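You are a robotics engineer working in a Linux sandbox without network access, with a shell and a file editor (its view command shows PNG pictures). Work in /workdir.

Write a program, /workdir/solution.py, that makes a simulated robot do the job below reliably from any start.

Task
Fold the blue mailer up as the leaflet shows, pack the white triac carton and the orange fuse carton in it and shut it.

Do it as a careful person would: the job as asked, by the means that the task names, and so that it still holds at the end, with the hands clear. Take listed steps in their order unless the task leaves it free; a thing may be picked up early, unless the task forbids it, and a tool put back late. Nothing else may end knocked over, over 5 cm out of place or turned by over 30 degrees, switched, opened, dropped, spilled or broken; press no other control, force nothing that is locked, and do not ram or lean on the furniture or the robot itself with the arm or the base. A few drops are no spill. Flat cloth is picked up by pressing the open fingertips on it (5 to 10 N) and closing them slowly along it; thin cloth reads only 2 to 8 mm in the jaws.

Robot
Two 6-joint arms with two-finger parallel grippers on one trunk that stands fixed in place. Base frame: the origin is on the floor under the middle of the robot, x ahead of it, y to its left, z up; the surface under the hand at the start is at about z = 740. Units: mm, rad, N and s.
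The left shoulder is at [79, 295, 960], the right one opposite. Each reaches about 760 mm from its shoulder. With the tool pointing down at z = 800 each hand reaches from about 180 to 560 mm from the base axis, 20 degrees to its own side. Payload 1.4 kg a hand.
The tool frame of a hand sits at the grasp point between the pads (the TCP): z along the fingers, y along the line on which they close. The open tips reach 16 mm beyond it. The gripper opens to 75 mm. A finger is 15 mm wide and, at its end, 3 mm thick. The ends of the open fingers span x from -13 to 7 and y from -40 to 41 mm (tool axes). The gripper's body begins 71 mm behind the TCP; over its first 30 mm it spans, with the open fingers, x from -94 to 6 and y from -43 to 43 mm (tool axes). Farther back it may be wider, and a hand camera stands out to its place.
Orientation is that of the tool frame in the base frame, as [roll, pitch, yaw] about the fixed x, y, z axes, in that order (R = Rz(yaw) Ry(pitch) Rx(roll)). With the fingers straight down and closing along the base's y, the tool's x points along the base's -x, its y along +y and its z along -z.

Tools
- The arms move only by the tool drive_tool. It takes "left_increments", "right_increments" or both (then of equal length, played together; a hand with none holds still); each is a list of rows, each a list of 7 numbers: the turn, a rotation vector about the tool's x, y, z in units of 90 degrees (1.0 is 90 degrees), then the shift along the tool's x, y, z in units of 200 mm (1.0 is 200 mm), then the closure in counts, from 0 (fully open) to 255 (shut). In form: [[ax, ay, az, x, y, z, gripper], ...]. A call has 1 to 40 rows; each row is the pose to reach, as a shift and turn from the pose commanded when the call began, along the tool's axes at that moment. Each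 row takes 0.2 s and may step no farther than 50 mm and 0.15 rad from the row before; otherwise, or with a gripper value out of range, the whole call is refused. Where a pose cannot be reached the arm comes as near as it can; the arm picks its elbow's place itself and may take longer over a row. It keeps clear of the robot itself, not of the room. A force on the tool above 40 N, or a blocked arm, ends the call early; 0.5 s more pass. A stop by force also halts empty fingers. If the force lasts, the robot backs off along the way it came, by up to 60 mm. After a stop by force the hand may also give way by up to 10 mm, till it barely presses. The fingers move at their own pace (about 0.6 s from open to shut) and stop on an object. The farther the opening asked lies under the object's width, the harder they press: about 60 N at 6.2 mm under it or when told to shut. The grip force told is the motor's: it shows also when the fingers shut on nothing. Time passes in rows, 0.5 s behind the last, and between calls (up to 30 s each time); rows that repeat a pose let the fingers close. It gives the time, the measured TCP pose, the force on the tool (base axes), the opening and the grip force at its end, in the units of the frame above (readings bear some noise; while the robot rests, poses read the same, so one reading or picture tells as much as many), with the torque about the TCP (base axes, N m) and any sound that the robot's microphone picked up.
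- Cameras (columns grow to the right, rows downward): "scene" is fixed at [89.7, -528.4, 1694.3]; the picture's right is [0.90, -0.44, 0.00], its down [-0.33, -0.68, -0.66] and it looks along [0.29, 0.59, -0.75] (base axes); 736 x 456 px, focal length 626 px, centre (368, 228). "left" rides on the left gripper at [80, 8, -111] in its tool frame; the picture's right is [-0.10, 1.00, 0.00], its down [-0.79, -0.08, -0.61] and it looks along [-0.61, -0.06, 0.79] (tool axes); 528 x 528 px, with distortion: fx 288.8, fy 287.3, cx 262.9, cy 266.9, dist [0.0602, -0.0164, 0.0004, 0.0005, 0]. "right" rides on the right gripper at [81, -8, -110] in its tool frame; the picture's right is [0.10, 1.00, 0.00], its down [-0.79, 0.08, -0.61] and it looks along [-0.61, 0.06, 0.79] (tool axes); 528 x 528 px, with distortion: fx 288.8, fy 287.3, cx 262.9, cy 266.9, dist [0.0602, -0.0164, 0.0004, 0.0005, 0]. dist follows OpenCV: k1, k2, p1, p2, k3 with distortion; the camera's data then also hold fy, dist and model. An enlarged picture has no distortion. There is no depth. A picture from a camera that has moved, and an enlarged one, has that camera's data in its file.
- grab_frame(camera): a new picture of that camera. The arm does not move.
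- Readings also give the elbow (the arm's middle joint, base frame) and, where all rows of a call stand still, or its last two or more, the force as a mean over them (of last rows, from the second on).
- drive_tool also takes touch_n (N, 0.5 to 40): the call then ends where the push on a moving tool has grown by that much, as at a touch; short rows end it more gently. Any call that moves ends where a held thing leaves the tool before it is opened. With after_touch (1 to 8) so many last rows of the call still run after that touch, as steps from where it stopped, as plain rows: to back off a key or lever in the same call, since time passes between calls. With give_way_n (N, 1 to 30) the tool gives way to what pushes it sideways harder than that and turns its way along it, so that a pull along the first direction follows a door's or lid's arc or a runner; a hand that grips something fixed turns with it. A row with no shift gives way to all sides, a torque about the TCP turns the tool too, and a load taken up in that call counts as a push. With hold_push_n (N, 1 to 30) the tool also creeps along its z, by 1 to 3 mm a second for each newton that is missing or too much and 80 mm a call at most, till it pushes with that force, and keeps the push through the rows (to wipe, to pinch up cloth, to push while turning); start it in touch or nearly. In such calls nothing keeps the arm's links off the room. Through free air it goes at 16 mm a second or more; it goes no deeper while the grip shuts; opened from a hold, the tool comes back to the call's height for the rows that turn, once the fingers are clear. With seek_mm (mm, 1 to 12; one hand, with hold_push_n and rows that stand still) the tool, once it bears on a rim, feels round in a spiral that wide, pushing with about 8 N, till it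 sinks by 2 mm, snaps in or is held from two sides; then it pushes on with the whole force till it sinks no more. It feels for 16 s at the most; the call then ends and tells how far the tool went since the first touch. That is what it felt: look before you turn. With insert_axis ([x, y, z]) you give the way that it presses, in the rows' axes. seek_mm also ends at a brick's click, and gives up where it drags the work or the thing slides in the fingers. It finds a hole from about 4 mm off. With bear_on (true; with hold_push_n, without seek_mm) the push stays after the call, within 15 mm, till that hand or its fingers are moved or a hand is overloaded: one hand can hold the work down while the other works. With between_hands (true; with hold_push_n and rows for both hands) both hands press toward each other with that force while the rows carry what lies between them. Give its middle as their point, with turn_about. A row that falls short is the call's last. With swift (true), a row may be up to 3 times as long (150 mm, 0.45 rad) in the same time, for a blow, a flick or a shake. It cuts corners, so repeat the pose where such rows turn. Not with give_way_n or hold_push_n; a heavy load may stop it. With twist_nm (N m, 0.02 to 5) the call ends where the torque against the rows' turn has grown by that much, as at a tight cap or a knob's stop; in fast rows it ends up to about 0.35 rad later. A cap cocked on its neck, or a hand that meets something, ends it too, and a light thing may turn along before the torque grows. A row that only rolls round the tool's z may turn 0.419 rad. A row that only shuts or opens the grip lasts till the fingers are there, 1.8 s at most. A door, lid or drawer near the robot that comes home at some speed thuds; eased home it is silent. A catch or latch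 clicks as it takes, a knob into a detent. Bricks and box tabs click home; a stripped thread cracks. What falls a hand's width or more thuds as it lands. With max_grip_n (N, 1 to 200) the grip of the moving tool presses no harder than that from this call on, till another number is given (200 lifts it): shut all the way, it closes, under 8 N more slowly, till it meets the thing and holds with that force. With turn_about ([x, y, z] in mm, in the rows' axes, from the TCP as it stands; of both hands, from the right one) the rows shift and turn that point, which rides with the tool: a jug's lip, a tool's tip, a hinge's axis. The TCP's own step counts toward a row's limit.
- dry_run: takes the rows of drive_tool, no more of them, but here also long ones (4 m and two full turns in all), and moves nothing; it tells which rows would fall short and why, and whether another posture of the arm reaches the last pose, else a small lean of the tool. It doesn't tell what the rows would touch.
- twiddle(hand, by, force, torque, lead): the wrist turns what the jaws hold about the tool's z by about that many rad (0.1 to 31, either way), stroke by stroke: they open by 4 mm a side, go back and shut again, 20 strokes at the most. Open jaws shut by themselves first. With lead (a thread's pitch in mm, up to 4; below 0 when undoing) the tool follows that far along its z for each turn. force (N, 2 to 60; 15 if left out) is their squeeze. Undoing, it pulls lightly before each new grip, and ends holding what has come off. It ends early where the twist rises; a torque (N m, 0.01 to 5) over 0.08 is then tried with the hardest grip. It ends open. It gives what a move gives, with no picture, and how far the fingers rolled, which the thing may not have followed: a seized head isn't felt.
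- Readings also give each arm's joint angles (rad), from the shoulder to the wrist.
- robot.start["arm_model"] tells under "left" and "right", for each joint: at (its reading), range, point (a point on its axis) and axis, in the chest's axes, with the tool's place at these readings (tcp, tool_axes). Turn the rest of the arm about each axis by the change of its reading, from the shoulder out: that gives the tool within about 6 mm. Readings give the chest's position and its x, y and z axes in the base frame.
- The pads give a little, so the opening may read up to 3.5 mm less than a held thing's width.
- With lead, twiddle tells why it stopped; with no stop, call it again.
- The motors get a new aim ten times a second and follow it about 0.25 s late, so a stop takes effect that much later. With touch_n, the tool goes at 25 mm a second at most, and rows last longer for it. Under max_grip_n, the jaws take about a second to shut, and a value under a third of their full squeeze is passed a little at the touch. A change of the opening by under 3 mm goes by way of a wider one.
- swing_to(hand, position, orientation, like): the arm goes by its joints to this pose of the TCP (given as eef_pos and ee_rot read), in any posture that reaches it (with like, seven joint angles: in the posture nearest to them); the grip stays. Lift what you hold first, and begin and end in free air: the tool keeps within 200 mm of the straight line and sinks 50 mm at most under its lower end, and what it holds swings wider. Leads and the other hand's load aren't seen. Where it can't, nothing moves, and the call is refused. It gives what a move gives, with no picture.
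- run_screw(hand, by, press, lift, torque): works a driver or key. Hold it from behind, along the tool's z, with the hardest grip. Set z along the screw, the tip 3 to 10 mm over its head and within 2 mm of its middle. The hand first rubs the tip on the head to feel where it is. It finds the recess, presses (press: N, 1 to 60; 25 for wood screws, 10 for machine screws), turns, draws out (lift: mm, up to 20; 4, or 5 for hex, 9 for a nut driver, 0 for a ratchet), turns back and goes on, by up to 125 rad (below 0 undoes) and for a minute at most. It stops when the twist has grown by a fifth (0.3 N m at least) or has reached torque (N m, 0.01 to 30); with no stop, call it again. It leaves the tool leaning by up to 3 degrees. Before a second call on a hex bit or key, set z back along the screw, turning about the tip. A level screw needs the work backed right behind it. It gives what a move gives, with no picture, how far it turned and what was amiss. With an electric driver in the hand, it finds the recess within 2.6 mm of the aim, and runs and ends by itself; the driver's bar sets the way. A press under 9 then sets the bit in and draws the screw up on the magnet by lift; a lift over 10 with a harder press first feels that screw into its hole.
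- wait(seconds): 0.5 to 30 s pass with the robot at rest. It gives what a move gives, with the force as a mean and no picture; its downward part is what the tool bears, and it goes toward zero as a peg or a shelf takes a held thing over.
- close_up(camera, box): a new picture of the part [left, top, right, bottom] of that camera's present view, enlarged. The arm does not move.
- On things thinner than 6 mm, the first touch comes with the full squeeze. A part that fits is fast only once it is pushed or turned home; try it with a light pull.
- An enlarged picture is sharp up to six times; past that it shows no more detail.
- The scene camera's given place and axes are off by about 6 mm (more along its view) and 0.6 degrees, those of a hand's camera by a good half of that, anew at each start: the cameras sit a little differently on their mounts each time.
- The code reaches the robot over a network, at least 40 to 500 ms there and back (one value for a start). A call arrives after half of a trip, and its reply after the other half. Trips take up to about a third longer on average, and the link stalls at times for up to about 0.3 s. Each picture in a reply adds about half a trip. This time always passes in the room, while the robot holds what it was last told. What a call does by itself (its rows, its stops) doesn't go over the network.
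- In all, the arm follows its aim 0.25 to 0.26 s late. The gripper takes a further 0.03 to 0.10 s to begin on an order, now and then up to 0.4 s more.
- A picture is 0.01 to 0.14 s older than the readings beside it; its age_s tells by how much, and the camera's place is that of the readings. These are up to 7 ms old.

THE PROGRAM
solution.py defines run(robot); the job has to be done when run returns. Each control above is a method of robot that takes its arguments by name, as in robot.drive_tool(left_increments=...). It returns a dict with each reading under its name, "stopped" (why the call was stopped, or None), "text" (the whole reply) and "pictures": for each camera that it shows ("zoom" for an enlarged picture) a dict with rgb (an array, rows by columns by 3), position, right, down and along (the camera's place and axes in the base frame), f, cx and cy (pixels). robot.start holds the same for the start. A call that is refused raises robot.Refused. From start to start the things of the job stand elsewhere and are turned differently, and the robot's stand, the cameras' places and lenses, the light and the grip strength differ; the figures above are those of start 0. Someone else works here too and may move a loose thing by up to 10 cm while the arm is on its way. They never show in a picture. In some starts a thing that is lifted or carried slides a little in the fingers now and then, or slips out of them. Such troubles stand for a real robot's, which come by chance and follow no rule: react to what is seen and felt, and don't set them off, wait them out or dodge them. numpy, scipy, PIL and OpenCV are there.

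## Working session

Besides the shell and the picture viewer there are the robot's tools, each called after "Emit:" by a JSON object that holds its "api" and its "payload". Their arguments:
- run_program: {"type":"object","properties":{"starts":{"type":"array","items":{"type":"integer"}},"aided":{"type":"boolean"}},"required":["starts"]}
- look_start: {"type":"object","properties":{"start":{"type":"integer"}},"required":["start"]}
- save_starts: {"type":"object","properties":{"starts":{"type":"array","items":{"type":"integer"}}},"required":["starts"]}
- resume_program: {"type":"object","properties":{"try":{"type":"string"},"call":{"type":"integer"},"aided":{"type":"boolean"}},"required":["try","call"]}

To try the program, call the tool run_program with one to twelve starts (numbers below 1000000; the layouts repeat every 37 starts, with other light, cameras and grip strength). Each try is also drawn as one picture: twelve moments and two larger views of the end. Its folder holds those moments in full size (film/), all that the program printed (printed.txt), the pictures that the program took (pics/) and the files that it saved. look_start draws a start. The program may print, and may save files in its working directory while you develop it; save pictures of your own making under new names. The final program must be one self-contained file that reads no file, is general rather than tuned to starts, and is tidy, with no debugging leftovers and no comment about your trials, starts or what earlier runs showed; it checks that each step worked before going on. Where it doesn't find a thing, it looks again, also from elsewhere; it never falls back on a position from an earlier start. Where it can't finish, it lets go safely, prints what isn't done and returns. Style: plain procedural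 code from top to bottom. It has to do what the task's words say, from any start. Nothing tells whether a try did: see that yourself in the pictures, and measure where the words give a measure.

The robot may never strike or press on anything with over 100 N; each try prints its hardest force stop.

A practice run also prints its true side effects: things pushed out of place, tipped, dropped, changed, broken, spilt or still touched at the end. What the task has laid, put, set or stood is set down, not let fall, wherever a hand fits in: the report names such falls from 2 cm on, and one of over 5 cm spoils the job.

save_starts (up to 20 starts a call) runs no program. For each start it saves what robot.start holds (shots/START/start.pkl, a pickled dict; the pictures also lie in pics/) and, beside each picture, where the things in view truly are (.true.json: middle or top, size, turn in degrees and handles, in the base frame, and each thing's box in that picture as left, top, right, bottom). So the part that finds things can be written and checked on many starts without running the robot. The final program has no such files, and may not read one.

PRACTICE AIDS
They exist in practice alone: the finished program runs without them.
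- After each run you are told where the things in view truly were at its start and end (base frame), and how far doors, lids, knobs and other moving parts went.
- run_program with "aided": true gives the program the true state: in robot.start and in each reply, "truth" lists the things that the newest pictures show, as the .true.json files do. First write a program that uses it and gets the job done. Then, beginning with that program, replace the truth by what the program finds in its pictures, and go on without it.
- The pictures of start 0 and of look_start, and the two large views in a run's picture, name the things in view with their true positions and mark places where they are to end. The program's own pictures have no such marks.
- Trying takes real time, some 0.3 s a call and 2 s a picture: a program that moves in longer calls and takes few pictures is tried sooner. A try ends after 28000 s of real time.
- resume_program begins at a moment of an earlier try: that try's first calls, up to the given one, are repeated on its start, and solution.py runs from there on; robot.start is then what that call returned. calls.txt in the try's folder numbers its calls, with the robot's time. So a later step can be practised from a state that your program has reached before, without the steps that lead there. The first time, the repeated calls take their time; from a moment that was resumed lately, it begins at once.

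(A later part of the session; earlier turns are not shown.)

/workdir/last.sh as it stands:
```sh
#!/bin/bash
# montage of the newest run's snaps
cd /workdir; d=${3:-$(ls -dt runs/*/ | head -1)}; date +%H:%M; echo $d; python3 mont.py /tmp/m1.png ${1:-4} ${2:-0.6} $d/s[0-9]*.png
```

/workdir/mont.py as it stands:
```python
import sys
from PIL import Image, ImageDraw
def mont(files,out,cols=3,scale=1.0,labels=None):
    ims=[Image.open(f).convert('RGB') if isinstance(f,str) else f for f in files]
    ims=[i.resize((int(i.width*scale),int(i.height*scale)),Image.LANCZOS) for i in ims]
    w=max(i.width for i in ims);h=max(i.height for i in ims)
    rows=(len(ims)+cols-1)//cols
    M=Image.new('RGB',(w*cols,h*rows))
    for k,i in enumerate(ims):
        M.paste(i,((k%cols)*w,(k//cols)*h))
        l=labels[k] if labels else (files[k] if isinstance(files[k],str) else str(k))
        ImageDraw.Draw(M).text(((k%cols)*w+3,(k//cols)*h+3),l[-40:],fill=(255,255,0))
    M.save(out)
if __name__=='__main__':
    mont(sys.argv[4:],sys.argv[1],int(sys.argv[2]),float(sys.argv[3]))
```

Emit:
{"api": "resume_program", "payload": {"try": "022_start15", "call": 42, "aided": true}}

```text
start 15: the program ran to its end; ended at 167 s after 46 calls; force stops 0; side effects: order box left side is still touched; picture: runs/029_start15/film.png
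truly, at the start (base frame, mm): blue mailer middle [395.0, 89.0, 741.0], turned -86.0 degrees; white triac carton middle [431.0, -225.0, 749.0], turned -122.0 degrees; blue mailer inside top [399.0, 89.0, 743.0], turned -86.0 degrees; orange fuse carton middle [676.0, -140.0, 749.0], turned 146.0 degrees; blue mailer front wall middle [309.0, 82.0, 741.0], turned to -0.0 degrees (shut 90.0, open 0.0); scrap tray middle [385.0, -505.0, 751.0], turned -90.0 degrees; blue mailer left front ear middle [302.0, 197.0, 741.0], turned to -0.0 degrees (shut 90.0, open 0.0); blue mailer right front ear middle [318.0, -32.0, 741.0], turned to -0.0 degrees (shut 90.0, open 0.0); blue mailer left outer wall middle [387.0, 212.0, 741.0], turned to -0.0 degrees (shut 90.0, open 0.0); blue mailer right outer wall middle [404.0, -35.0, 741.0], turned to -0.0 degrees (shut 90.0, open 0.0); blue mailer left wall top middle [384.0, 246.0, 741.0], turned to 0.0 degrees (shut 90.0, open 0.0); blue mailer back wall middle [482.0, 95.0, 741.0], turned to -0.0 degrees (shut 90.0, open 0.0); cartridge fuse middle [419.0, -680.0, 751.0], turned -90.0 degrees; blue mailer right wall top middle [407.0, -69.0, 741.0], turned to 0.0 degrees (shut 90.0, open 0.0); blue mailer left back ear middle [473.0, 209.0, 741.0], turned to 0.0 degrees (shut 90.0, open 0.0); fuse rest middle [440.0, -680.0, 745.0], turned -90.0 degrees
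truly, at the end (base frame, mm): blue mailer middle [408.0, 89.0, 742.0], turned -82.0 degrees; white triac carton middle [431.0, -225.0, 749.0], turned -122.0 degrees; blue mailer inside top [412.0, 89.0, 743.0], turned -82.0 degrees; orange fuse carton middle [676.0, -140.0, 749.0], turned 146.0 degrees; blue mailer left wall top middle [387.0, 245.0, 741.0], turned to 2.5 degrees (shut 90.0, open 0.0); blue mailer left inner wall middle [382.0, 278.0, 743.0], turned to 0.4 degrees (shut 90.0, open 0.0); blue mailer left outer wall middle [391.0, 211.0, 741.0], turned to -0.2 degrees (shut 90.0, open 0.0); blue mailer left front ear middle [322.0, 193.0, 767.0], turned to 1.2 degrees (shut 90.0, open 0.0); blue mailer left back ear middle [473.0, 213.0, 756.0], turned to 0.3 degrees (shut 90.0, open 0.0); blue mailer right front ear middle [352.0, -35.0, 767.0], turned to -0.0 degrees (shut 90.0, open 0.0); blue mailer front wall middle [336.0, 79.0, 768.0], turned to 59.4 degrees (shut 90.0, open 0.0); blue mailer right outer wall middle [424.0, -34.0, 742.0], turned to 0.1 degrees (shut 90.0, open 0.0); blue mailer left lid wing middle [550.0, 213.0, 800.0], turned to 0.5 degrees (shut 90.0, open 0.0); blue mailer back wall middle [490.0, 100.0, 757.0], turned to 30.4 degrees (shut 90.0, open 0.0); blue mailer right wall top middle [429.0, -68.0, 742.0], turned to -0.1 degrees (shut 90.0, open 0.0); blue mailer right inner wall middle [433.0, -101.0, 742.0], turned to -0.1 degrees (shut 90.0, open 0.0)
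truly, parts that move: blue mailer front wall turns from 90 (shut) to 0 (open) degrees: -0 at the start, -0.1 to 111.5 on the way, 59.4 at the end; blue mailer left front ear turns from 90 (shut) to 0 (open) degrees: -0 at the start, -0 to 1.2 on the way, 1.2 at the end; blue mailer right front ear turns from 90 (shut) to 0 (open) degrees: -0 at the start, -0 to -0 on the way, -0 at the end; blue mailer left outer wall turns from 90 (shut) to 0 (open) degrees: -0 at the start, -1.4 to 2.4 on the way, -0.2 at the end; blue mailer right outer wall turns from 90 (shut) to 0 (open) degrees: -0 at the start, -0.5 to 1 on the way, 0.1 at the end; blue mailer left wall top turns from 90 (shut) to 0 (open) degrees: 0 at the start, 0 to 10 on the way, 2.5 at the end; blue mailer back wall turns from 90 (shut) to 0 (open) degrees: -0 at the start, -0 to 77.4 on the way, 30.4 at the end; blue mailer right wall top turns from 90 (shut) to 0 (open) degrees: 0 at the start, -0.2 to 0 on the way, -0.1 at the end
p [-153.3   -7.2    1.2] off [-2.3 -2.2 -2.7] F [  0.2  -0.1 -24.4] gap 0.0 front=99.1 back=35.7
  mailer [397.0, 88.0, 742.0] -86.0 0
       front=55.2 back=35.6 ([397.0, 88.0, 742.0], -86.0, 0)
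SAVED broken call 63
off #63  r tip [ 88.1 -81.3 104. ] off [1.1 1.4 0.8] F [-0.4  0.3 -0.6] gap 40.3 front=55.2 back=35.6
pre #64  r tip [150.8 170.3  29.8] off [ 0.8  2.7 -0.5] F [-0.1 -0.4  0. ] gap 0.0 front=55.2
under #65  r tip [ 98.1 169.4  31.3] off [3.1 1.8 1. ] F [-0.9  0.1 -0.3] gap 0.0 back=35.6 front=55.1
       back=35.6 front=55.1 ([397.0, 88.0, 743.0], -86.0, 1)
b90 #67  r tip [84.2 62.1 95.5] off [ 4.2 -1.5 -6. ] F [-1.3 -0.6 -0. ] gap 0.0 Lwall top=10.0 Rlid wing=5.6 back=56.5
  snap b90 Lwall top=10.0 Rlid wing=5.6 back=56.5 ([396.0, 91.0, 771.0], -86.0, 12)
b140 #69  r tip [73.9 28.  37.3] off [18.9  4.9 -1.8] F [-4.1 -2.  -4.7] gap 0.0 Lwall top=5.8 back=49.4 Rlid wing=108.1
       Lwall top=5.8 back=49.4 Rlid wing=108.1 ([397.0, 89.0, 759.0], -86.0, 7)
press #71  r tip [74.9 15.8 15.8] off [ 19.9   0.1 -15. ] F [-1.8 -1.2 -0.7] gap 0.0 back=41.9 front=53.5
got 165.56218806393127
press #72  r tip [73.7 26.9 26.2] off [ 18.7  -9.5 -21.5] F [-1.2  0.2  0.2] gap 0.0 back=33.5 Rlid wing=112.3
got 147.3716362794446
press #73  r tip [71.3 30.8 29.1] off [ 16.3  -7.4 -19.4] F [-0.9 -0.1  0.2] gap 0.0 back=30.1 Rlid wing=90.8
got 141.0531764703213
  snap flat back=30.1 Rlid wing=90.8 ([397.0, 88.0, 742.0], -86.0, 1)
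off #76  r tip [190.5  -1.1 108.6] off [ 0.5 -1.1 -1.4] F [ 0.2 -0.2  0.9] gap 0.0 front=53.5
  mailer [397.0, 88.0, 742.0] -86.0 0
       front=53.5 ([397.0, 88.0, 742.0], -86.0, 0)
pre #79  r tip [ 17.2 -94.8  31.8] off [ 2.2 -0.9 -1.2] F [ 0.6 -0.6  0.9] gap 0.0 front=53.5 back=29.3
f138 #80  r tip [ 18.1 -39.8  28.1] off [  3.1 -15.1  -7.6] F [-0.1  4.  -1.8] gap 0.0 front=111.5 back=29.5
       front=111.5 back=29.5 ([404.0, 88.0, 741.0], -83.0, 0)
press #82  r tip [ 28.  -46.3   6.4] off [ 13.  -28.  -21.8] F [ 0.2  2.7 -2. ] gap 0.0 front=91.7 back=29.7
got 173.9007501803676
press #83  r tip [ 37.  -64.9  21.2] off [ 22.  -18.8 -25.7] F [ 0.7 -0.4  2.2] gap 0.0 front=70.4 back=29.7
got 86.0
press #84  r tip [ 34.4 -51.6  -1.1] off [ 19.4 -40.7   7.8] F [-10.7  13.9 -27.4] gap 0.0 front=87.7 back=29.7
got 206.0
off #86  r tip [ 80.3 -90.2 110.2] off [ 0.3 -0.2  0.2] F [-0.1 -0.  -0.2] gap 0.0 front=59.4 back=30.4
  mailer [408.0, 89.0, 742.0] -82.0 0
  snap up front=59.4 back=30.4 ([408.0, 89.0, 742.0], -82.0, 0)
SAVED walls call 88
```

```bash
cd /workdir; ./last.sh 3 0.65; head -c 1500 $(ls -dt runs/*/ | head -1)printed.txt
```

```text
18:48
runs/029_start15/
hold #44  l tip [-47.8  91.9   2.3] off [-2.8 -3.1 -1.6] F [  0.1   0.  -23.8] gap 0.0 
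edge #46  r tip [  64.2 -114.8   -2.1] off [ 2.2  1.8 -2.1] F [-0.2  2.7 -0.5] gap 60.2 
up #47  r tip [  64.2 -114.2    8.3] off [ 2.2  2.4 -2.7] F [-0.3  2.8  0.9] gap 60.2 
tilt #48  r tip [  64.2 -111.2   15. ] off [2.2 4.4 2. ] F [0.5 1.6 1.3] gap 60.2 back=5.3
on #49  r tip [  63.5 -112.    10.9] off [ 1.5 -8.4 -5.1] F [-0.1  2.9 -1.1] gap 60.2 back=4.1
72 #50  r tip [ 58.9  10.  146.2] off [-3.1 -2.2  5.5] F [ 0.5  1.5 -0.5] gap 60.2 back=70.2 front=5.2
pinch #51  r tip [ 63.5  32.8 143.8] off [ 1.5 -5.7 -2.6] F [0.5 0.2 0.8] gap 2.5 back=77.4 front=9.6
f36 #52  r tip [ 64.4 -26.1 110.2] off [  2.4  -7.6 -10.9] F [ 1.1  0.1 -3.8] gap 2.5 back=43.0 front=44.1
f100 #55  r tip [ 63.4 -50.7  32.9] off [ 1.4  0.1 -1.1] F [ 0.3 -0.4 -0.3] gap 2.5 front=99.1 back=35.7
  mailer [397.0, 88.0, 742.0] -86.0 0
hold2 #58  l tip [-153.3   -7.2    1.2] off [-2.3 -2.2 -2.7] F [  0.2  -0.1 -24.4] gap 0.0 front=99.1 back=35.7
  mailer [397.0, 88.0, 742.0] -86.0 0
       front=55.2 back=35.6 ([397.0, 88.0, 742.0], -86.0, 0)
SAVED broken call 63
off #63  r tip [ 88.1 -81.3 104. ] off [1.1 1.4 0.8] F [-0.4  0.3 -0.6] gap 40.3 front=55.2 back=35.6
pre #64  r tip [150.8 170.3  29.8] off [ 0.8  2.7 -0.5] F [-0.1 -0.4  0. ] gap 0.0 front=55.2
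under #65  r tip [ 98.1 169.4  31.3] off [3.1 1.8 1. ] F [-0.9  0.1 -0.3] gap 0.0 back=35.6 front=55.1
       back=35.6 front=55.1 ([397.0, 88.0, 743.0], -86.0, 1)
b90
```

View /tmp/m1.png

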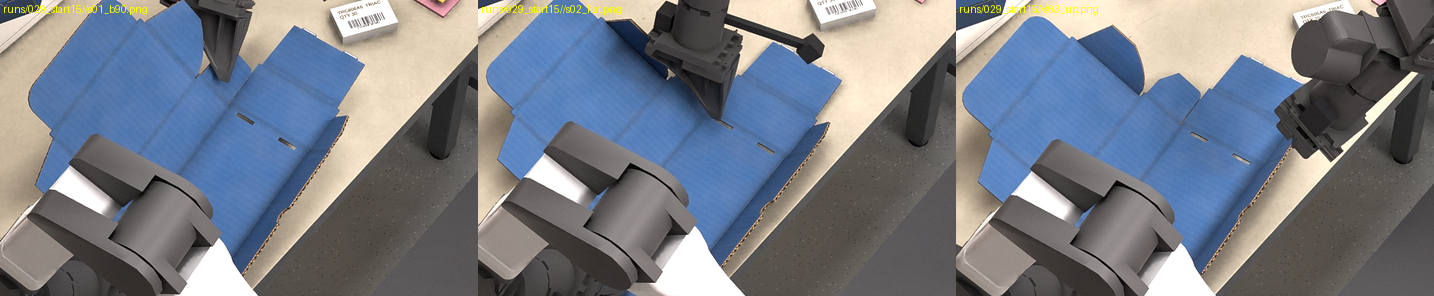

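```bash
cd /workdir; ls; cat build.sh; wc -l dev/*.py; cat dev/geo.py
```

```text
build.sh
dev
last.sh
mont.py
pics
runs
shots
solution.py
start0
#!/bin/bash
cd /workdir; cat dev/geo.py dev/vis.py dev/mot.py dev/dbg.py dev/cal0.py dev/lib0.py dev/exp.py > solution.py; python3 -c "import solution"
   26 dev/base0.py
   28 dev/cal0.py
   90 dev/check.py
   50 dev/dbg.py
   51 dev/dry.py
   55 dev/exp.py
   47 dev/flat.py
  177 dev/geo.py
   29 dev/kin0.py
   63 dev/lib0.py
  255 dev/mot.py
   30 dev/mv0.py
   23 dev/rect.py
    8 dev/t1.py
   12 dev/t10.py
   17 dev/t11.py
   13 dev/t2.py
   18 dev/t3.py
   43 dev/t4.py
   27 dev/t5.py
   18 dev/t6.py
   12 dev/t7.py
   15 dev/t8.py
   20 dev/t9.py
  116 dev/vis.py
 1243 total
import numpy as np
import cv2
from scipy.spatial.transform import Rotation as Rot
from scipy.optimize import least_squares

HANDS = ("left", "right")
TABLE = 740.0


def frame(p=(0, 0, 0), R=None):
    T = np.eye(4)
    T[:3, 3] = p
    if R is not None:
        T[:3, :3] = R
    return T


def turn(axis, deg):
    return cv2.Rodrigues(np.asarray(axis, float) * np.radians(deg))[0]


def rx(deg):
    return turn((1, 0, 0), deg)


def ry(deg):
    return turn((0, 1, 0), deg)


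def rz(deg):
    return turn((0, 0, 1), deg)


def about(point, axis, deg):
    R = turn(axis, deg)
    return frame(np.asarray(point, float) - R @ point, R)


def inv(T):
    return frame(-T[:3, :3].T @ T[:3, 3], T[:3, :3].T)


def at(T, P):
    return np.asarray(P, float) @ T[:3, :3].T + T[:3, 3]


def unit(v):
    v = np.asarray(v, float)
    return v / np.linalg.norm(v, axis=-1, keepdims=True)


def rotvec(R):
    return Rot.from_matrix(R).as_rotvec()


def twist(v):
    return frame(v[:3], cv2.Rodrigues(np.asarray(v[3:6], float))[0])


DOWN = np.diag([-1.0, 1.0, -1.0])

# ---------------------------------------------------------------- arms
# Joints: base yaw, shoulder, elbow, wrist pitch, wrist yaw, roll; each zero with the upper arm
# upright, the forearm level and the fingers straight down.
SIDE = {"left": 1.0, "right": -1.0}
Q_LOW = np.array([-2.5, -1.53, -1.53, -3.10, -1.53, -2.05])
Q_HIGH = np.array([2.5, 2.05, 1.48, -0.036, 1.53, 2.05])
JOINT_POINT = np.array([[0, 0, 0], [20, 0, 0], [20, 0, 264], [265, 0, 324], [265, 0, 250], [265, 0, 250.0]])
JOINT_AXIS = np.array([[0, 0, 1], [0, 1, 0], [0, 1, 0], [0, 1, 0], [1, 0, 0], [0, 0, 1.0]])
TOOL_ZERO = frame((221, 0, 83.7), DOWN)


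def arm_frames(hand, q):
    T = frame((60, 300 * SIDE[hand], 960))
    out = []
    for p, a, angle in zip(JOINT_POINT, JOINT_AXIS, q):
        T = T @ about(p, a, np.degrees(angle))
        out.append(T)
    return out


def forward(hand, q):
    return arm_frames(hand, q)[-1] @ TOOL_ZERO


def joints_for(hand, T):
    """Joint angles for a tool pose, and the least margin (rad) to their limits; negative if out of reach."""
    w = at(T, (-44, 0, -166.3)) - (60, 300 * SIDE[hand], 960)
    yaw = np.arctan2(w[1], w[0])
    R = rz(-np.degrees(yaw)) @ T[:3, :3] @ DOWN
    up = R[:, 2]
    pitch, lean = np.arctan2(up[0], up[2]), -np.arcsin(np.clip(up[1], -1, 1))
    rest = (ry(np.degrees(pitch)) @ rx(np.degrees(lean))).T @ R
    r, z = np.hypot(w[0], w[1]) + 74 * np.sin(pitch) - 20, w[2] + 74 * np.cos(pitch)
    fore, d = np.hypot(245, 60), np.hypot(r, z)
    bend = np.arccos(np.clip((d * d - 264 ** 2 - fore ** 2) / (2 * 264 * fore), -1, 1))
    shoulder = np.arctan2(r, z) - np.arctan2(fore * np.sin(bend), 264 + fore * np.cos(bend))
    elbow = bend - np.arctan2(245, 60)
    q = np.array([yaw, shoulder, elbow, pitch - shoulder - elbow, lean, np.arctan2(rest[1, 0], rest[0, 0])])
    return q, min(np.min(q - Q_LOW), np.min(Q_HIGH - q), (264 + fore - 4 - d) / 100)


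def read_pose(reply, hand):
    return frame(reply[hand + "_eef_pos"], Rot.from_euler("xyz", reply[hand + "_ee_rot"]).as_matrix())


def to_robot_joints(hand, q):
    s = SIDE[hand]
    return [-s * q[0], q[1], 0.0, q[2] + np.pi / 2, q[3] + np.pi / 2, s * q[4] + np.pi / 2, s * q[5]]


# ---------------------------------------------------------------- the mailer
# Mailer frame: origin on the table under the middle of the floor panel, x to the right, y toward the lid.
CARD = 2.9


def mirrored(half):
    return half + [(-x, y) for x, y in half[::-1]]


def make_panels():
    """name: (parent, point on the hinge, hinge axis, outline), all as the blank lies flat."""
    panels = {
        "floor": (None, None, None, mirrored([(93.3, -56.5), (93.3, 56.5)])),
        "front": ("floor", (0, -56.5), (-1, 0, 0), mirrored(
            [(0, -106.8), (5.5, -108.2), (9.5, -112.2), (11, -117.6), (90.2, -117.6), (90.2, -56.5)])[:-1]),
        "back": ("floor", (0, 56.5), (1, 0, 0), mirrored([(90.2, 56.5), (90.2, 118.4)])),
        "lid": ("back", (0, 118.4), (1, 0, 0), mirrored([(82.3, 118.4), (82.3, 228.4)])),
        "flap": ("lid", (0, 228.4), (1, 0, 0), mirrored(
            [(77.6, 228.4), (77.6, 260), (76.2, 269), (71, 276.3), (63.5, 281.2), (54.5, 283)])),
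    }
    for s, side in ((-1, "left"), (1, "right")):
        ear = [(90, 59.7), (138, 59.7), (142.6, 64.1), (142.6, 99.6), (117.4, 113.6), (90, 116)]
        for name, parent, x, outline in (
            ("front ear", "front", 90, [(x, -y) for x, y in ear[::-1]]),
            ("back ear", "back", 90, ear),
            ("outer", "floor", 93.3, [(93.3, -57.7), (154.6, -57.7), (154.6, 57.7), (93.3, 57.7)]),
            ("top", side + " outer", 154.2, [(154.6, -53.9), (161.2, -53.7), (161.2, 53.7), (154.6, 53.9)]),
            ("inner", side + " top", 161.2, [(161.2, -53.7), (220.2, -50.7), (220.2, -40.6), (223.4, -38.8),
                                             (223.4, -20.8), (220.2, -19), (220.2, 19), (223.4, 20.8),
                                             (223.4, 38.8), (220.2, 40.6), (220.2, 50.7), (161.2, 53.7)]),
            ("wing", "lid", 81.6, [(82.3, 120.4), (90.5, 122.1), (99.2, 125.8), (108, 132.3), (116.7, 141),
                                   (125.5, 152.5), (134.2, 167), (134.2, 202.7), (82.3, 220.7)]),
        ):
            panels[side + " " + name] = (parent, (s * x, 0), (0, -s, 0), [(s * x, y) for x, y in outline[::s]])
    return panels


PANELS = make_panels()
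SLOTS = [[(s * 84.7, t * 18), (s * 89.2, t * 18), (s * 89.2, t * 41.7), (s * 84.7, t * 41.7)]
         for s in (-1, 1) for t in (-1, 1)]


def panel_frames(angles):
    """Where each panel is, as the motion from its flat place, for the given fold angles (degrees)."""
    frames = {"floor": np.eye(4)}
    for name, (parent, point, axis, _) in PANELS.items():
        if parent:
            frames[name] = frames[parent] @ about(np.array([*point, CARD / 2]), axis, angles.get(name, 0.0))
    return frames


def camera_pose(pic):
    U, _, V = np.linalg.svd(np.array([pic["right"], pic["down"], pic["along"]], float).T)
    return frame(pic["position"], U @ V)


def project(pic, P):
    """Pixels of points given in the camera's own frame."""
    z = np.maximum(P[..., 2], 1.0)
    x, y = P[..., 0] / z, P[..., 1] / z
    if "dist" in pic:
        k1, k2, p1, p2, _ = pic["dist"]
        r2 = np.minimum(x * x + y * y, 3.0)
        k = 1 + r2 * (k1 + k2 * r2)
        x, y = x * k + 2 * p1 * x * y + p2 * (r2 + 2 * x * x), y * k + 2 * p2 * x * y + p1 * (r2 + 2 * y * y)
    return np.stack([pic["f"] * x + pic["cx"], pic.get("fy", pic["f"]) * y + pic["cy"]], -1)
```

```bash
cd /workdir; cat dev/mot.py dev/cal0.py
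```

```text
# ---------------------------------------------------------------- true and read poses of the hands
# An arm's errors: shift (mm) and tilt of its foot, six joint offsets, then shift and turn of its camera.
ERROR_MEAN = np.array([0, 0, 0, 0, -0.8, 0, 0, 0, 0, 0, 0, 0, 0, 0, 0, 0, 0.0])
ERROR_SPREAD = np.array([7, 2, 2, 0.4, 0.7, 1.0, 0.6, 0.5, 2, 1.5, 2, 3, 3, 3, 0.35, 0.35, 0.35])
LINK_WEIGHTS = ((1, (20, 0, 132), 15.0), (2, (150, 0, 324), 10.0), (3, (265, 0, 290), 5.0), (5, (265, 0, 190), 9.0))
SAG = np.array([0, 0.04, 0.04, 0.28, 0.1, 0])
SLACK = np.array([0, 0.02, 0, 0.15, 0.12, 0])
WIND_UP = np.radians([0.13, 0.03, 0.01, 0.02, 0.05, 0.04])
STICTION = np.radians([0.28, 0.68, 0.52, 0.4, 0.41, 0.4])
STIFFNESS = np.array([80, 80, 80, 11, 11, 11.0])
TIP = np.array([1.5, 0, 16.0])

state = {}


def droop(hand, q):
    """How far each joint bends under the arm's weight (rad)."""
    frames = arm_frames(hand, q)
    torque = np.zeros(6)
    for i in range(1, 5):
        p, a = at(frames[i], JOINT_POINT[i]), frames[i][:3, :3] @ JOINT_AXIS[i]
        for link, centre, weight in LINK_WEIGHTS:
            if link >= i:
                d = at(frames[link], centre) - p
                torque[i] += weight * (a[1] * d[0] - a[0] * d[1]) / 1000
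    return np.radians(SAG * torque + SLACK * np.tanh(torque / 0.1))


def foot_error(hand, e):
    foot = np.array([60, 300 * SIDE[hand], 960.0])
    return frame(foot + e[:3], rx(e[3]) @ ry(e[4])) @ frame(-foot)


def bent_pose(hand, q, e):
    return foot_error(hand, e) @ forward(hand, q + np.radians(e[5:11]))


def true_mount(hand, e):
    return frame(e[11:14]) @ state["mount"][hand] @ twist(np.r_[0, 0, 0, np.radians(e[14:17])])


def bent_joints(hand):
    q = joints_for(hand, read_pose(state["reply"], hand))[0]
    return q + droop(hand, q) - WIND_UP * state["way"][hand]


def true_pose(hand):
    return bent_pose(hand, bent_joints(hand), state["error"][hand])


def motor_joints(hand, T):
    """The joint readings at which the tool truly has the pose T, and their margin to the limits."""
    e = state["error"][hand]
    q, margin = joints_for(hand, inv(foot_error(hand, e)) @ T)
    q = q - np.radians(e[5:11]) - droop(hand, q)
    return q, min(margin, np.min(q - Q_LOW), np.min(Q_HIGH - q))


# ---------------------------------------------------------------- moving
def between(A, B, t):
    """The pose part of the way from A to B, with the fingertips on a straight line."""
    R = A[:3, :3] @ cv2.Rodrigues(t * rotvec(A[:3, :3].T @ B[:3, :3]))[0]
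    return frame((1 - t) * at(A, TIP) + t * at(B, TIP) - R @ TIP, R)


def spread(start, poses, step, turn_step):
    rows = []
    for T in poses:
        n = max(np.linalg.norm(at(T, TIP) - at(start, TIP)) / step,
                np.linalg.norm(rotvec(start[:3, :3].T @ T[:3, :3])) / turn_step, 0.5)
        n = int(np.ceil(n))
        rows += [between(start, T, (k + 1) / n) for k in range(n)]
        start = T
    return rows


def counts(gap):
    return float(np.clip(255 * (1 - gap / 75), 0, 255))


def send(aims, **options):
    """Plays lists of commanded poses, one list for each hand that moves."""
    rows = {hand: [state["command"][hand]] for hand in aims}
    for k in range(max(len(poses) for poses in aims.values())):
        steps = {hand: (rows[hand][-1], poses[min(k, len(poses) - 1)]) for hand, poses in aims.items()}
        n = max(len(spread(A, [B], 42, 0.14)) for A, B in steps.values())
        for hand, (A, B) in steps.items():
            rows[hand] += [between(A, B, (i + 1) / n) for i in range(n)]
    for first in range(1, len(rows[hand]), 40):
        call = {}
        for hand in aims:
            poses = rows[hand][first:first + 40]
            back = inv(state["command"][hand])
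            call[hand + "_increments"] = [
                [*(rotvec((back @ T)[:3, :3]) / (np.pi / 2)).tolist(), *((back @ T)[:3, 3] / 200).tolist(),
                 counts(state["gap"][hand])] for T in poses]
            state["command"][hand] = poses[-1]
        reply = state["reply"] = state["robot"].drive_tool(**call, **options)
        note(reply, aims)
        if reply["stopped"] or "short by" in reply["text"]:
            for hand in aims:
                state["command"][hand] = read_pose(reply, hand)
                state["aim"][hand], state["force"][hand] = true_pose(hand), np.zeros(3)
            return False
    return True


def levers(hand, q):
    """How the fingertips move with each joint (m/rad)."""
    frames = arm_frames(hand, q)
    tip = at(frames[-1] @ TOOL_ZERO, TIP)
    return np.array([np.cross(T[:3, :3] @ a, tip - at(T, p)) for T, p, a in zip(frames, JOINT_POINT, JOINT_AXIS)]) / 1000


def within_reach(hand, T):
    """The pose, leaned about the fingertips by as little as it takes for the arm to reach it."""
    for _ in range(12):
        if motor_joints(hand, T)[1] > 0.03:
            return T
        T = max((about(at(T, TIP), axis, 2) @ T for axis in np.vstack([np.eye(3), -np.eye(3)])),
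                key=lambda leaned: motor_joints(hand, leaned)[1])
    raise RuntimeError("out of reach: %s %s" % (hand, T[:3, 3]))


def move(speed=150, dwell=1, **paths):
    """Takes the hands through true poses (one or a list for each) at about `speed` mm/s. A pose may come as a pair
    with the force (mailer frame) that the fingertips are to exert there."""
    aims = {}
    for hand, stops in paths.items():
        rows, T, force = [], state["aim"][hand], state["force"][hand]
        for stop in stops if isinstance(stops, list) else [stops]:
            goal, push = stop if isinstance(stop, tuple) else (stop, (0, 0, 0))
            goal, push = within_reach(hand, goal), state["mailer"][:3, :3] @ push
            n = max(len(spread(T, [goal], speed * 0.2, min(0.12, speed * 0.002))), int(np.linalg.norm(push - force) / 4))
            rows += [(between(T, goal, t), force + t * (push - force)) for t in np.arange(1, n + 1) / n]
            T, force = goal, push
        last, way, aims[hand] = motor_joints(hand, state["aim"][hand])[0], state["way"][hand], []
        for T, force in rows + rows[-1:] * dwell:
            q = motor_joints(hand, T)[0]
            way = np.clip(way + (q - last) / np.radians(0.12), -1, 1)
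            aims[hand].append(forward(hand, q + way * (STICTION + WIND_UP) + levers(hand, q) @ force / STIFFNESS))
            last = q
        state["aim"][hand], state["force"][hand], state["way"][hand] = T, force, way
    return send(aims)


def felt(hand):
    """The force (mailer frame) that the fingertips exert, from how far the joints lag behind their command."""
    q = joints_for(hand, read_pose(state["reply"], hand))[0]
    lag = joints_for(hand, state["command"][hand])[0] - q - state["way"][hand] * STICTION
    give = levers(hand, q) / STIFFNESS[:, None]
    return state["mailer"][:3, :3].T @ np.linalg.lstsq(give / STICTION[:, None], lag / STICTION, rcond=None)[0]


def swing(hand, T):
    """Takes a hand through free air by its joints."""
    q = motor_joints(hand, T)[0]
    goal = forward(hand, q)
    before = joints_for(hand, read_pose(state["reply"], hand))[0]
    state["reply"] = state["robot"].swing_to(
        hand=hand, position=goal[:3, 3].tolist(), orientation=Rot.from_matrix(goal[:3, :3]).as_euler("xyz").tolist(),
        like=[float(a) for a in to_robot_joints(hand, q)])
    state["command"][hand], state["aim"][hand], state["way"][hand] = goal, T, np.sign(q - before)


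def grip(hand, gap, rows=4, **options):
    state["gap"][hand] = gap
    return send({hand: [state["command"][hand]] * rows}, **options)


def pose(tip, down, edge, point=TIP):
    """Tool pose in the base frame from the place of a point of the tool, the way the fingers point and the way
    their straight edge faces, all in the mailer's frame."""
    z = unit(down)
    x = unit(np.asarray(edge, float) - z * np.dot(edge, z))
    R = np.array([x, np.cross(z, x), z]).T
    return state["mailer"] @ frame(np.asarray(tip, float) - R @ point, R)


def settle(hand, within=0.7, tries=3):
    """Works off what the joints' friction has left between a hand in free air and its aim."""
    goal = motor_joints(hand, state["aim"][hand])[0]
    for _ in range(tries):
        if np.linalg.norm(at(true_pose(hand), TIP) - at(state["aim"][hand], TIP)) < within:
            break
        way = state["way"][hand]
        now = joints_for(hand, read_pose(state["reply"], hand))[0]
        told = joints_for(hand, state["command"][hand])[0]
        miss = goal + way * WIND_UP - now
        off = np.abs(miss) > np.radians([0.05, 0.05, 0.05, 0.1, 0.1, 0.3])
        back = off & (np.sign(miss) != np.sign(told - now))
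        told = np.where(back, now + miss + np.sign(miss) * np.minimum(STICTION, np.abs(told - now)), told + miss * off)
        state["way"][hand] = np.where(back, 0, way)
        send({hand: [forward(hand, told)]})


def begin(robot):
    start = robot.start
    state.update(robot=robot, reply=start, views=[], epoch=0)
    state["mount"] = {h: inv(read_pose(start, h)) @ camera_pose(start["pictures"][h]) for h in HANDS}
    state["error"] = {h: ERROR_MEAN.copy() for h in HANDS}
    state["command"] = {h: read_pose(start, h) for h in HANDS}
    state["way"] = {h: np.zeros(6) for h in HANDS}
    state["force"] = {h: np.zeros(3) for h in HANDS}
    state["gap"] = {h: 75.0 for h in HANDS}
    state["aim"] = {h: true_pose(h) for h in HANDS}
    state["finger fit"] = {}


def picture(camera):
    return state["robot"].grab_frame(camera=camera)["pictures"][camera]


def true_camera(hand):
    return true_pose(hand) @ true_mount(hand, state["error"][hand])


def planar(v):
    return frame((v[0], v[1], TABLE), rz(v[2]))


def planar_values(T):
    return np.array([T[0, 3], T[1, 3], np.degrees(np.arctan2(T[1, 0], T[0, 0]))])


def solve_errors():
    """Fits both arms' errors and the blank's place to all the views of the blank so far."""
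    views, n = state["views"], len(ERROR_MEAN)

    def misses(v):
        errors, out = {"left": v[:n], "right": v[n:2 * n]}, []
        for hand, q, seen, weight in views:
            D = inv(bent_pose(hand, q, errors[hand]) @ true_mount(hand, errors[hand])) @ planar(v[2 * n:]) @ inv(seen)
            out.append(weight @ np.r_[D[:3, 3], rotvec(D[:3, :3])])
        for hand in HANDS:
            out.append((errors[hand] - ERROR_MEAN) / ERROR_SPREAD)
            if hand in state["finger fit"]:
                out.append((errors[hand][11:14] - state["finger fit"][hand]) / 0.25)
        return np.concatenate(out)

    fit = least_squares(misses, np.r_[state["error"]["left"], state["error"]["right"], planar_values(state["mailer"])],
                        loss="soft_l1", f_scale=2, max_nfev=12)
    motors = {h: motor_joints(h, state["aim"][h])[0] for h in HANDS}
    state["error"], state["mailer"] = {"left": fit.x[:n], "right": fit.x[n:2 * n]}, planar(fit.x[2 * n:])
    state["aim"] = {h: bent_pose(h, q + droop(h, q), state["error"][h]) for h, q in motors.items()}
    return np.linalg.norm(fit.fun[:6 * len(views)].reshape(-1, 6), axis=1)


def view_blank(hand):
    pic = picture(hand)
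    seen, information, count, share = fit_blank(pic, inv(true_camera(hand)) @ state["mailer"])
    if count > 80 and share > 0.75:
        spread_of_view = np.linalg.inv(information) * 0.3 ** 2 + np.diag([0.35] * 3 + [0.0015] * 3) ** 2
        state["views"].append((hand, bent_joints(hand), seen, np.linalg.cholesky(np.linalg.inv(spread_of_view)).T))
    return pic
def rest_pose(hand):
    return frame((230,430*SIDE[hand],930),DOWN)
def path_margin(hand,A,B):
    return min(motor_joints(hand,between(A,B,t))[1] for t in np.linspace(0.1,1,10))
def calibrate():
    rng=np.random.default_rng(1)
    for h in HANDS:
        n=0;pics=[]
        while n<9:
            M=state['mailer']
            p=at(M,[rng.uniform(-200,200),rng.uniform(-120,120),rng.uniform(70,150)])
            tilt=rng.normal(0,25,2)
            T=frame(p,rx(tilt[0])@ry(tilt[1])@rz(rng.uniform(-110,110))@DOWN)
            if np.hypot(*tilt)>50: continue
            C=T@state['mount'][h]
            look=at(C,unit([0,-.35,1]))-C[:3,3]
            if look[2]>-0.4: continue
            hit=at(inv(M),C[:3,3]+look*(740-C[2,3])/look[2])
            if abs(hit[0])>130 or abs(hit[1]-30)>110 or p[0]<230 or at(T,(-44,0,-166))[0]<260: continue
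            if path_margin(h,state['aim'][h],T)<0.08: continue
            move(**{h:T}); pics.append(view_blank(h)); n+=1
            if n in (1,3): solve_errors()
        sh,q=fit_mount(pics[0],state['mount'][h],np.percentile([p['rgb'].max(-1) for p in pics],80,axis=0))
        state['finger fit'][h]=sh
        print(h,sh,q,solve_errors())
        move(**{h:frame((0,0,60))@state['aim'][h]})
        swing(h,rest_pose(h))
    print(state['error'],planar_values(state['mailer']))
```

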